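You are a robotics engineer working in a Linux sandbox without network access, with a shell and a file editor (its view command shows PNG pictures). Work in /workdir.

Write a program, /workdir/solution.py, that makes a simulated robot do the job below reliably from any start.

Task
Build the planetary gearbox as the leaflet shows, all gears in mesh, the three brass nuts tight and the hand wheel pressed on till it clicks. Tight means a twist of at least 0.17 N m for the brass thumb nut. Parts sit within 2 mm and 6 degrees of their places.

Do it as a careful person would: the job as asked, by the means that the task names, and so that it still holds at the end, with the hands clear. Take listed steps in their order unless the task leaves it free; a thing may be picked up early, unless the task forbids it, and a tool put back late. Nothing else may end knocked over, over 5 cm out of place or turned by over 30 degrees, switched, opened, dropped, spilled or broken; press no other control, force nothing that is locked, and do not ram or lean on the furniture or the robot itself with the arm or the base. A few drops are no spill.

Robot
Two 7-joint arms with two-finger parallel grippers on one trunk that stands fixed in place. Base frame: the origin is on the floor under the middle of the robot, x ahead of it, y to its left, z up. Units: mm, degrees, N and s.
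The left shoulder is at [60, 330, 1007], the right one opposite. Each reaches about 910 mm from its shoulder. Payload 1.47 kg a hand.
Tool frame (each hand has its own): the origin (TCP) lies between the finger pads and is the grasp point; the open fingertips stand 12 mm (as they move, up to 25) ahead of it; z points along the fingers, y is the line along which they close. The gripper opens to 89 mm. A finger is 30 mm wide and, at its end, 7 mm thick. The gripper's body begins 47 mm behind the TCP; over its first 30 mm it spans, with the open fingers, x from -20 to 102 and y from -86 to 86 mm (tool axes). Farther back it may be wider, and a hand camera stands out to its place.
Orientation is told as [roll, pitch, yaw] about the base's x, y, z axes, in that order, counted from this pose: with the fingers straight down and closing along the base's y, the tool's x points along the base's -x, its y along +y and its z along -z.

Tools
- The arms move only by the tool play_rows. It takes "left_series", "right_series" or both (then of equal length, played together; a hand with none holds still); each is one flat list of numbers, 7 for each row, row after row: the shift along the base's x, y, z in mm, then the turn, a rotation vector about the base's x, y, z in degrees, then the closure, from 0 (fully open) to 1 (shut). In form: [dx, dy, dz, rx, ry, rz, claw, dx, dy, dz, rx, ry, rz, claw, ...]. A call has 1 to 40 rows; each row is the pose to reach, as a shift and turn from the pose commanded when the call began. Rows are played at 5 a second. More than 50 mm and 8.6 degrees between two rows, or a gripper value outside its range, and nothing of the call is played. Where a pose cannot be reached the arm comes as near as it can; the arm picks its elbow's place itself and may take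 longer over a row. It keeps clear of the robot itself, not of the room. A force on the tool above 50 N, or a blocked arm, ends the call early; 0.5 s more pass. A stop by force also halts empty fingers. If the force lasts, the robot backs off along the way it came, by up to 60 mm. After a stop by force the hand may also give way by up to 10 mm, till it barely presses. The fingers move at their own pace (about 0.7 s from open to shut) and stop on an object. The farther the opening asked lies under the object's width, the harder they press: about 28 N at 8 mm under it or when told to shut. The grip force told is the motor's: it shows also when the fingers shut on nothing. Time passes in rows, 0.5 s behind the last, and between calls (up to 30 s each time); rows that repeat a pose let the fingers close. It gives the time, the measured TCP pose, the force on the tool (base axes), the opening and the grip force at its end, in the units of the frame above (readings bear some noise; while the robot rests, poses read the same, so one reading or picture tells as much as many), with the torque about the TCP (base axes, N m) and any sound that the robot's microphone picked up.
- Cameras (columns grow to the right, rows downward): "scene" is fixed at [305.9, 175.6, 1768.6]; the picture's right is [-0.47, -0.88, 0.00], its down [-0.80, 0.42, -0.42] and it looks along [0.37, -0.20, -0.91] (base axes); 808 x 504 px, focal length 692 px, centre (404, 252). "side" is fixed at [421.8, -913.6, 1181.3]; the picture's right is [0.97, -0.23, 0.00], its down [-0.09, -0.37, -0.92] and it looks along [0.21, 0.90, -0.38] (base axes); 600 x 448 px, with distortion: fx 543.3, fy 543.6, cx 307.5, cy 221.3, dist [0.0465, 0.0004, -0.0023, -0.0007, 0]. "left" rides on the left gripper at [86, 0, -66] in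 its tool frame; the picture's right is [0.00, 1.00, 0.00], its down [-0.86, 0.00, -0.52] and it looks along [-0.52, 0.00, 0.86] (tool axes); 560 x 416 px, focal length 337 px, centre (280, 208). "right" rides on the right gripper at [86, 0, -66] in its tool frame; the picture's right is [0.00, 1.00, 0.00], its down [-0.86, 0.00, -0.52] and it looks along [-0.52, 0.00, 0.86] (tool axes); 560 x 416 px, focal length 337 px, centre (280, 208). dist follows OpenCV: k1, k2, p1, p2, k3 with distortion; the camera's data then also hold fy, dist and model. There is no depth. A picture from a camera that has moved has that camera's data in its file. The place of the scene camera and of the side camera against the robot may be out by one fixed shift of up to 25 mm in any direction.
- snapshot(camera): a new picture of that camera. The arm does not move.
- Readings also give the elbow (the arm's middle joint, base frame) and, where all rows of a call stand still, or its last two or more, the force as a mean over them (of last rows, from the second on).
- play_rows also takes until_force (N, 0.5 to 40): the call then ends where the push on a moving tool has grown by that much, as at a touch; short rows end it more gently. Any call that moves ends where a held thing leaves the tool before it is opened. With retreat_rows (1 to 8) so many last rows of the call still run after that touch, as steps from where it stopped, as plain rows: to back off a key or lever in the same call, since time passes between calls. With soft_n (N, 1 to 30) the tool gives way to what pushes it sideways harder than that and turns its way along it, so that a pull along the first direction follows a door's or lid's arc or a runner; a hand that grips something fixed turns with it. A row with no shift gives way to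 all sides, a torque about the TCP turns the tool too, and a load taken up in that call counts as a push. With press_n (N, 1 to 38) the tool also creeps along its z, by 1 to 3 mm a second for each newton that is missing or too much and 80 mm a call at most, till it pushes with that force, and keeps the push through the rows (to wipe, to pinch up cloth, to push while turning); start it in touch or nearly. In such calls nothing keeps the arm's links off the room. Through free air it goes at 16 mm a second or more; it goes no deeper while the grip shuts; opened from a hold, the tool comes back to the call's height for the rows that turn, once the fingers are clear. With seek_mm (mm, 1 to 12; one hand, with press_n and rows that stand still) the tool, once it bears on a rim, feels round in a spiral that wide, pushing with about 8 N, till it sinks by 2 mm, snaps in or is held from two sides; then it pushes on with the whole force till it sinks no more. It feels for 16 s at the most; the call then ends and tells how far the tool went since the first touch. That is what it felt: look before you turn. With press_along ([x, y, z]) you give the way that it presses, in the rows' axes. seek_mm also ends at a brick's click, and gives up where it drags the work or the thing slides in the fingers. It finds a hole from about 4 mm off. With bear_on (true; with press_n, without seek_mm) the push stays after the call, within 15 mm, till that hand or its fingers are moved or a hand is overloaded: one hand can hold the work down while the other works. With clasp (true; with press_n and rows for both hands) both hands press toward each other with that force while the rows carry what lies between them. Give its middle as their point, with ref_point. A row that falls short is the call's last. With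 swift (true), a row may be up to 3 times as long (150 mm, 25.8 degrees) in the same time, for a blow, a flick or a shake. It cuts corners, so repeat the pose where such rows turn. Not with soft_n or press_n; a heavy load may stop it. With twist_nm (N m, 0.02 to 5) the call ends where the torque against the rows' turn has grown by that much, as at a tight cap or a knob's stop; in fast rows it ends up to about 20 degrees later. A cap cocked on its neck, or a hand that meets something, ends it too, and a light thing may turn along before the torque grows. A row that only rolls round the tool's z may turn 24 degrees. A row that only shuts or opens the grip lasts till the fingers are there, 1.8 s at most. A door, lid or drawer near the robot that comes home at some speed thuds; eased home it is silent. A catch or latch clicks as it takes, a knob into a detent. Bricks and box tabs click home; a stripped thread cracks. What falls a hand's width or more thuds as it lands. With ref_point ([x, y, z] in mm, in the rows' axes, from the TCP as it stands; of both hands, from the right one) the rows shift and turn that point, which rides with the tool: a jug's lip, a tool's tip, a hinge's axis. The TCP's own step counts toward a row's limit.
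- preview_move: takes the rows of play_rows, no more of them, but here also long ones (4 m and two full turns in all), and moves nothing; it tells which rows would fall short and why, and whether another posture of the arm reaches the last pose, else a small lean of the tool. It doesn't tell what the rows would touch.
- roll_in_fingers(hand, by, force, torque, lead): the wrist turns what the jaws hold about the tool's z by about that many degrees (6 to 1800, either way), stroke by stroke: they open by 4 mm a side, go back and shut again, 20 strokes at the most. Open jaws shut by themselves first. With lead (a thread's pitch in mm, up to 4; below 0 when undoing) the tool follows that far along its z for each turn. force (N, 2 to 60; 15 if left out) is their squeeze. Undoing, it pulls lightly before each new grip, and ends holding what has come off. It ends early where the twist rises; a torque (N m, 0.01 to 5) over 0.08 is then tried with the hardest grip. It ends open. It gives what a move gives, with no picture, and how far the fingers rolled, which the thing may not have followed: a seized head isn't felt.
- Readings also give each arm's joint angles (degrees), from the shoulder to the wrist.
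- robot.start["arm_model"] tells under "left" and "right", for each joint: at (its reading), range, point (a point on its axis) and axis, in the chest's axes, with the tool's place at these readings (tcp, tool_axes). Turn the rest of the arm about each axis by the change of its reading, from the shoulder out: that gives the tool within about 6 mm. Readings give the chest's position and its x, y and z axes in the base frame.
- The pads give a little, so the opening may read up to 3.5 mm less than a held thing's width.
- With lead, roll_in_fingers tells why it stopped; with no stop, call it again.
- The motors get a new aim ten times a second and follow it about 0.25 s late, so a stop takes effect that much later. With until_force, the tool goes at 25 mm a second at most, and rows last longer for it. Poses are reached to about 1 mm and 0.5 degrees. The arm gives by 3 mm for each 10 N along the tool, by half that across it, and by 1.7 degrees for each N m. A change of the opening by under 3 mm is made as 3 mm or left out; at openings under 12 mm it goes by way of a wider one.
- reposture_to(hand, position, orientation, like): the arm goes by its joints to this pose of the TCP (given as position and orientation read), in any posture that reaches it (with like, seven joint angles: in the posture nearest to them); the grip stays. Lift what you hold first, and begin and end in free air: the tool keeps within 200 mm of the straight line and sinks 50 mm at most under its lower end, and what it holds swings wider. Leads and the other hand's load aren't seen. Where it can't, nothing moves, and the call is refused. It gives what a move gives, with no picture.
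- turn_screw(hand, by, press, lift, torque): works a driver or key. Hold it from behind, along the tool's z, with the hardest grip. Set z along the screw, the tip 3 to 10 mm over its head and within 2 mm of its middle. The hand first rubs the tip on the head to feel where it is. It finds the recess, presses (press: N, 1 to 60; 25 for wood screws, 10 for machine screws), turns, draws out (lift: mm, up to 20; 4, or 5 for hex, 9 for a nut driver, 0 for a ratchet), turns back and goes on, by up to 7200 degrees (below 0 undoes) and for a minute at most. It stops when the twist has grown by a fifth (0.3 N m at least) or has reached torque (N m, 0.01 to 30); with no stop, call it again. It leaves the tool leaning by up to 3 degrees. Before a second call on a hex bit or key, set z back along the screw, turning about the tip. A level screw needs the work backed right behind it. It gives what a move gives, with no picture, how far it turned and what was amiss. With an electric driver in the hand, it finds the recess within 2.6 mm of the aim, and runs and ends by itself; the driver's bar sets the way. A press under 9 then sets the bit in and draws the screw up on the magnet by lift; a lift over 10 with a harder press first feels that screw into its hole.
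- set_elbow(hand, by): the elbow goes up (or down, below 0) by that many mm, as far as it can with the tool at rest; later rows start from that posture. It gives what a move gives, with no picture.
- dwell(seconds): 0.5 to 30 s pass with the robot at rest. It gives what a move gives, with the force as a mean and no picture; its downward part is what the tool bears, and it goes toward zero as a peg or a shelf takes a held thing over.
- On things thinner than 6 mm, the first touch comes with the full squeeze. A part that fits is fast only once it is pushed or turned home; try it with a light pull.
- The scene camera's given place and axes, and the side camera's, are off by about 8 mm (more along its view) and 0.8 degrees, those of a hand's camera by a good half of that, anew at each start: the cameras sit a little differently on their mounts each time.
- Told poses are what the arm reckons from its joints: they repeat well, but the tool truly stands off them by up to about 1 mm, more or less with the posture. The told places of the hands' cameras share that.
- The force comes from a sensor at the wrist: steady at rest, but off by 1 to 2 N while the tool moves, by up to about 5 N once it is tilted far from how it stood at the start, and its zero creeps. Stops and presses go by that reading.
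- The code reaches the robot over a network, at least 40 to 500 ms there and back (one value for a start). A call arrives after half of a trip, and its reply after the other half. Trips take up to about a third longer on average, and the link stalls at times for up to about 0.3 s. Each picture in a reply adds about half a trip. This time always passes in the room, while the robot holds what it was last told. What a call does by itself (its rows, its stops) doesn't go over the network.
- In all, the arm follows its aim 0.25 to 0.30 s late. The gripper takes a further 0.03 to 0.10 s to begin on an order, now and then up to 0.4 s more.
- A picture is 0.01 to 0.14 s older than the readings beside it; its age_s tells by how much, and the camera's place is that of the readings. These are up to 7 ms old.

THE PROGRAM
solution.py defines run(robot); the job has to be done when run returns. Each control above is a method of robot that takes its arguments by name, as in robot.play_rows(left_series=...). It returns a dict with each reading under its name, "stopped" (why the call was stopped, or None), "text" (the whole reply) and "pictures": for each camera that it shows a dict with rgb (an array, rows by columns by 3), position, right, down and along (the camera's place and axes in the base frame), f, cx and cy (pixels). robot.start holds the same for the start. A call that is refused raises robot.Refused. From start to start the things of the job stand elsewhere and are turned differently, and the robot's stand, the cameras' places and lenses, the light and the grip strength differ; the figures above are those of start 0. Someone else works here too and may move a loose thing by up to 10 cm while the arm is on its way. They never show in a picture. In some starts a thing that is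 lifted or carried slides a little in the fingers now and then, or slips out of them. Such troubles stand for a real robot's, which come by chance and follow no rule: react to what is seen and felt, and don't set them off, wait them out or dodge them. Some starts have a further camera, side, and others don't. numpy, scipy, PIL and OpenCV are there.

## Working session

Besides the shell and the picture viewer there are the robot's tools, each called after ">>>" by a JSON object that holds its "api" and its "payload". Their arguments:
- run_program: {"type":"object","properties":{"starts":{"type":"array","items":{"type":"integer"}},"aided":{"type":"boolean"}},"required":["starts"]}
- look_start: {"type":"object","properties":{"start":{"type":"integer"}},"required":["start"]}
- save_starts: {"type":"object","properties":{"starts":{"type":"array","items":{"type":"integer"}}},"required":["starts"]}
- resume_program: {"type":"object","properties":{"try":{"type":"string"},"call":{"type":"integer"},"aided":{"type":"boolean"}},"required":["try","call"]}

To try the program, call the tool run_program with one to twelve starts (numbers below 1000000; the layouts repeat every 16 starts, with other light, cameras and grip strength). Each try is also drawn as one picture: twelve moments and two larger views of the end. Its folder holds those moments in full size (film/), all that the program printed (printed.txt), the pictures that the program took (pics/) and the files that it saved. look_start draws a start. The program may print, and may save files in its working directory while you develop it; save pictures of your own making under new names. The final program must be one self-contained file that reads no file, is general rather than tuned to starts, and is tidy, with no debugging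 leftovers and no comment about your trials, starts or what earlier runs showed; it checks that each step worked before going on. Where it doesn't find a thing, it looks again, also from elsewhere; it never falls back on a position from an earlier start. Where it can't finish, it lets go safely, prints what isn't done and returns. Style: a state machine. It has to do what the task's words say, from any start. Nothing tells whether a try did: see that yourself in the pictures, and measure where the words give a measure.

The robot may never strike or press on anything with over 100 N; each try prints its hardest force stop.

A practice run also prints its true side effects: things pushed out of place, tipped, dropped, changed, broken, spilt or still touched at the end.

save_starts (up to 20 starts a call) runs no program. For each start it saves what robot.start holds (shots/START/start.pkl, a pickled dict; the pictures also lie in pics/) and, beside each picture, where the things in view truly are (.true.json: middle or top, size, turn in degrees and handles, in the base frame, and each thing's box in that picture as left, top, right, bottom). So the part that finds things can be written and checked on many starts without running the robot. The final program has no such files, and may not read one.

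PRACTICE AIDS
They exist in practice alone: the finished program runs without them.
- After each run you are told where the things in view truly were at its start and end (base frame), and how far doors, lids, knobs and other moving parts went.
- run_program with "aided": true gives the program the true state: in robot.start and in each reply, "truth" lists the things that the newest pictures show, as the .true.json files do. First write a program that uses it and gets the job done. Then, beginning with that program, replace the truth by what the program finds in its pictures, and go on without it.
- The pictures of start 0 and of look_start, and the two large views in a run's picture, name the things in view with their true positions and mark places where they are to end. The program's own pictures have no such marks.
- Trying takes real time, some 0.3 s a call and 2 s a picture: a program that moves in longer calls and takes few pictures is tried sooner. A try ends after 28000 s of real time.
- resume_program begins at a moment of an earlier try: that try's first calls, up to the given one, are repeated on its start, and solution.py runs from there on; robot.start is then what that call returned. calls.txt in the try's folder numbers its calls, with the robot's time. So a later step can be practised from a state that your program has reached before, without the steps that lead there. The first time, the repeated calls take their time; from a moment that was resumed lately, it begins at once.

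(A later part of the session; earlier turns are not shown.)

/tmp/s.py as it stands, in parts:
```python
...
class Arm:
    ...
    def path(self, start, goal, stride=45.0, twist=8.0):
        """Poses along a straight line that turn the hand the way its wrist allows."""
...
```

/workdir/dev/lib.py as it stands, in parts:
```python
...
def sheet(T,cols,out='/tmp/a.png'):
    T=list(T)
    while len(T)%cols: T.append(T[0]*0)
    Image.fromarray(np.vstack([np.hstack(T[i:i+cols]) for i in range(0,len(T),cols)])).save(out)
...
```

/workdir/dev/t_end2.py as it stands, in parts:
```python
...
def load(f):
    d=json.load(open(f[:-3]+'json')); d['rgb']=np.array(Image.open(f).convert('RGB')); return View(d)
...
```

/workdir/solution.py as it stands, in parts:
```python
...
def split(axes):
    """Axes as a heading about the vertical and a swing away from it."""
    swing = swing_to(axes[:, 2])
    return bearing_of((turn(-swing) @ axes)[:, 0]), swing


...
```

```bash
cd /workdir/dev; python3 t_end.py 033_start107:617,-34,-90 033_start108:630,-29,-90 033_start109:633,64,-89 033_start110:622,-43,-89 033_start127:641,-124,-89 033_start114:628,23,-91 033_start117:629,22,-90 033_start118:637,-129,-89 033_start121:601,56,-90 033_start122:616,13,-95; cd ..; for s in 107 108 109 110 127 114 117 118 121 122; do python3 - $s <<'E'
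import sys
L=[l.split() for l in open(f'/workdir/runs/033_start{sys.argv[1]}/calls.txt') if l[0].isdigit()]
print(sys.argv[1],[f"{l[0]}:{float(l[1])-float(L[k-1][1]):.0f}s" for k,l in enumerate(L) if l[3]=='roll_in_fingers'])
E
done; cmp solution.py runs/033_start122/solution.py && echo same
```

```text
033_start107 [0.69, 0.88, 0.68] ['z80.1 t1.0 s0.74', 'z80.4 t0.1 s0.84', 'z80.2 t1.1 s0.68']
033_start108 [0.68, 0.88, 0.67] ['z81.0 t0.1 s0.67', 'z80.0 t0.5 s0.83', 'z79.6 t0.2 s0.69']
033_start109 [0.58, 0.87, 0.61] ['z80.1 t0.2 s0.53', 'z79.8 t1.3 s0.58', 'z80.9 t0.9 s0.55']
033_start110 [0.69, 0.79, 0.65] ['z79.9 t0.4 s0.69', 'z79.4 t1.8 s0.69', 'z79.9 t1.6 s0.73']
033_start127 [0.64, 0.85, 0.65] ['z80.4 t1.2 s0.62', 'z79.9 t0.4 s0.64', 'z79.8 t0.5 s0.69']
033_start114 [0.68, 0.83, 0.64] ['z80.1 t0.3 s0.63', 'z79.4 t0.2 s0.64', 'z79.7 t0.7 s0.67']
033_start117 [0.72, 0.85, 0.73] ['z79.8 t1.0 s0.64', 'z80.0 t0.5 s0.72', 'z79.9 t0.7 s0.69']
033_start118 [0.61, 0.87, 0.6] ['z81.0 t0.9 s0.64', 'z80.5 t0.6 s0.66', 'z80.2 t0.4 s0.65']
033_start121 [0.67, 0.89, 0.43] ['z79.5 t1.6 s0.74', 'z80.4 t0.1 s0.66', 'z80.6 t0.3 s0.65']
033_start122 [0.7, 0.87, 0.65] ['z80.0 t1.8 s0.71', 'z79.5 t0.5 s0.73', 'z79.2 t1.3 s0.69']
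107 ['484:60s', '485:54s', '522:62s', '523:55s', '543:14s', '583:61s', '584:54s']
108 ['510:63s', '511:67s', '544:61s', '545:54s', '578:61s', '579:54s']
109 ['545:61s', '546:55s', '579:61s', '580:54s', '629:62s', '630:55s']
110 ['566:61s', '567:77s', '568:23s', '599:61s', '600:54s', '632:61s', '633:54s']
127 ['625:64s', '626:57s', '725:62s', '726:56s', '760:62s', '761:55s']
114 ['498:62s', '499:58s', '533:61s', '534:57s', '550:12s', '609:61s', '610:54s']
117 ['458:62s', '459:56s', '495:61s', '496:55s', '565:62s', '566:56s']
118 ['651:61s', '652:66s', '686:63s', '687:57s', '719:62s', '720:55s']
121 ['495:63s', '496:57s', '532:63s', '533:57s', '572:62s', '573:55s']
122 ['597:62s', '598:65s', '659:60s', '660:62s', '697:61s', '698:54s']
same
```

View /tmp/a.png

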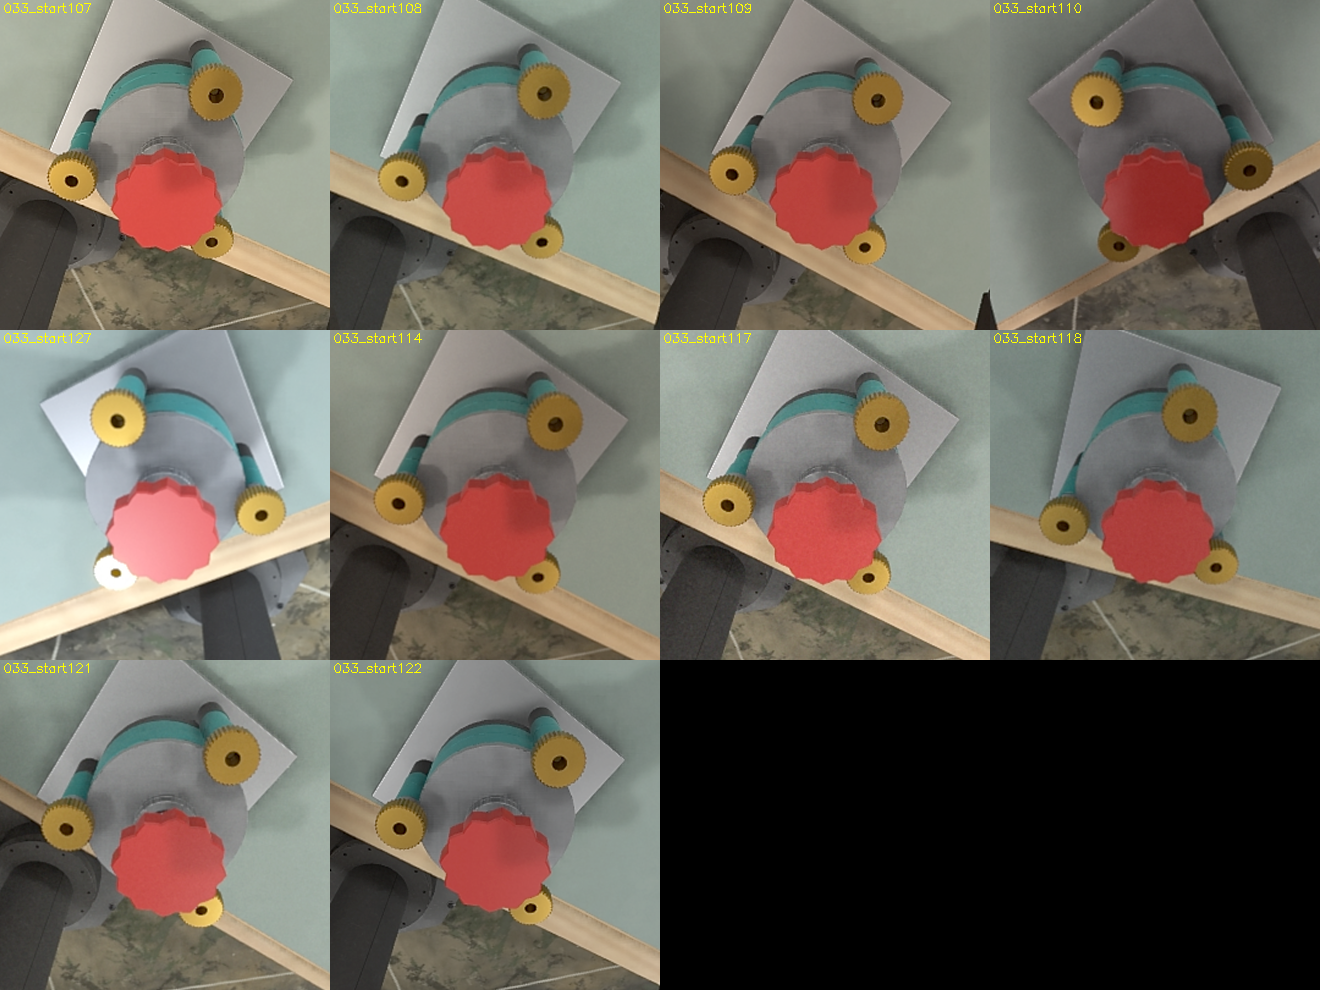

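```bash
cd /workdir/dev; ./py <<'E'
rows=[]
for run in ('030_start96','030_start98','030_start106','033_start127'):
    F=sorted(glob.glob(f'/workdir/runs/{run}/pics/*.png'),key=lambda f:int(os.path.basename(f).split('_')[0]))
    D=[json.load(open(f[:-3]+'json')) for f in F]
    k=next(k for k in range(26,len(F)) if D[k]['position'][2]>1075 and D[k]['along'][2]<-0.97 and D[k-1]['position'][2]<960)
    print(run,[(os.path.basename(F[j]),round(D[j]['position'][2])) for j in range(k-2,k+4)])
    for j in (k-1,k,k+1,k+2):
        im=cv2.resize(np.array(Image.open(F[j]).convert('RGB')),(378,281),interpolation=cv2.INTER_AREA); cv2.putText(im,run[4:]+' '+os.path.basename(F[j]),(3,12),0,0.42,(255,255,0),1); rows.append(im)
sheet(rows,4)
E
```

```text
030_start96 [('596_right.png', 916), ('599_right.png', 884), ('606_right.png', 1084), ('608_right.png', 1052), ('610_right.png', 1018), ('612_right.png', 907)]
030_start98 [('379_left.png', 890), ('381_left.png', 872), ('387_left.png', 1084), ('389_left.png', 1019), ('391_left.png', 1020), ('394_left.png', 990)]
030_start106 [('705_right.png', 872), ('708_right.png', 837), ('716_left.png', 1083), ('719_right.png', 1052), ('721_right.png', 1018), ('723_right.png', 889)]
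033_start127 [('120_left.png', 907), ('123_left.png', 883), ('137_right.png', 1083), ('139_right.png', 1019), ('141_right.png', 1019), ('145_left.png', 903)]
```

View /tmp/a.png

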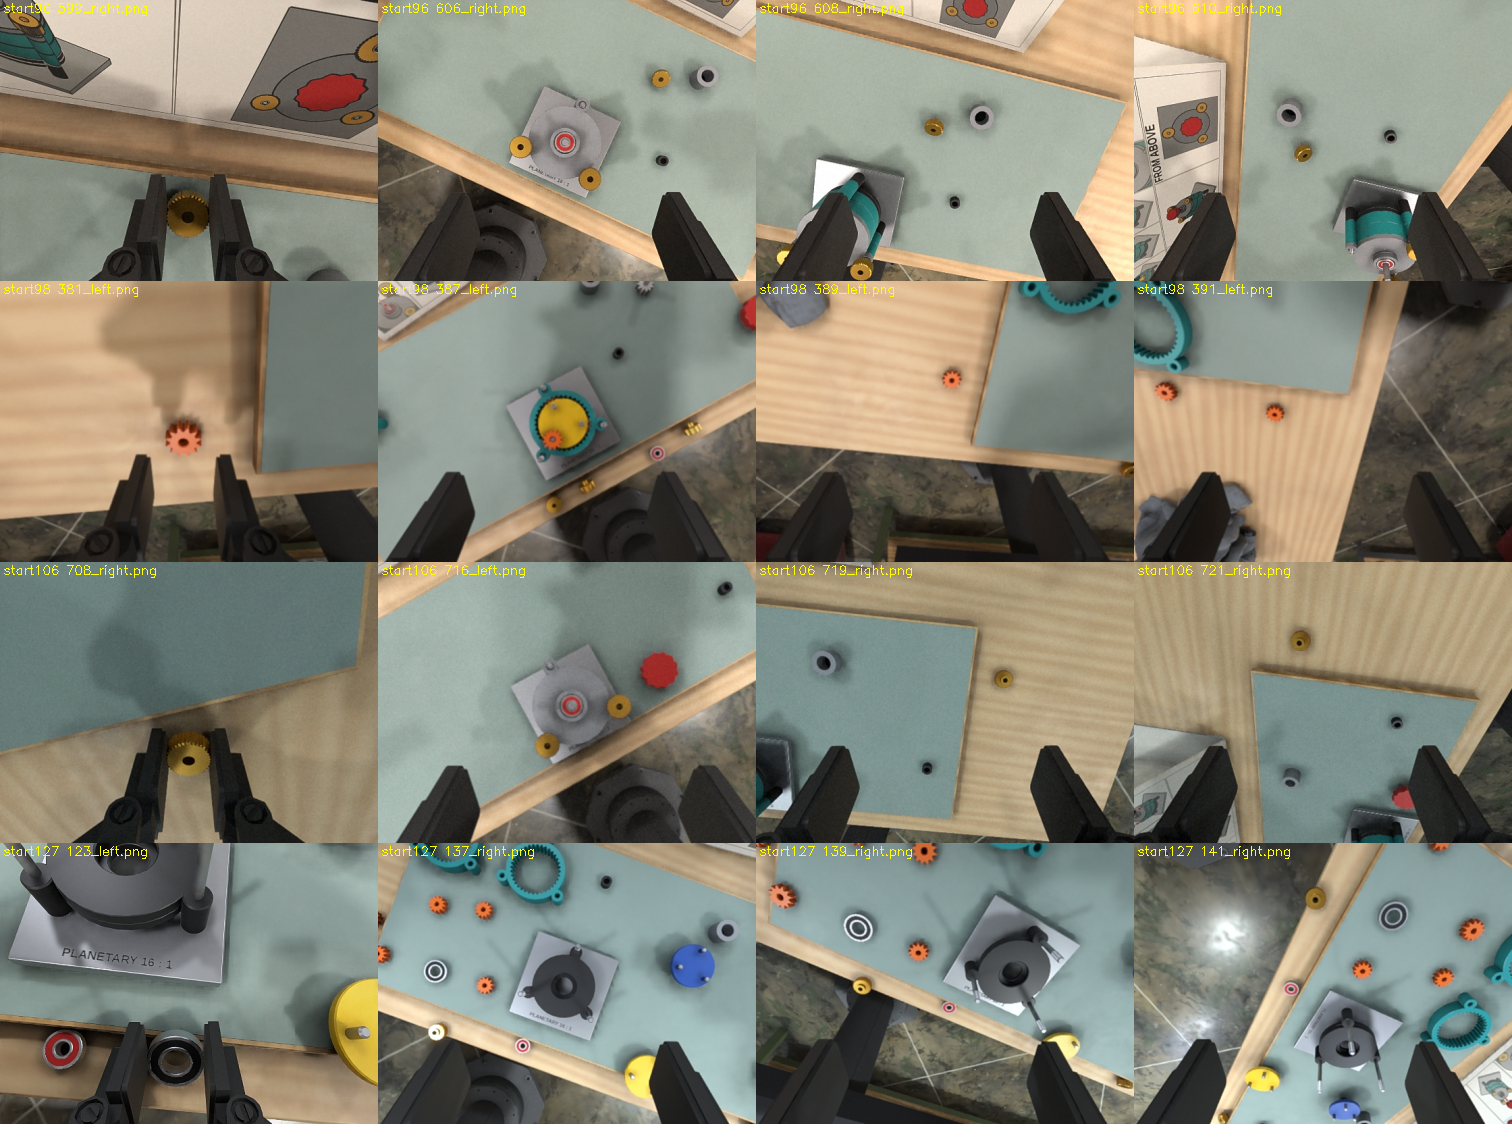

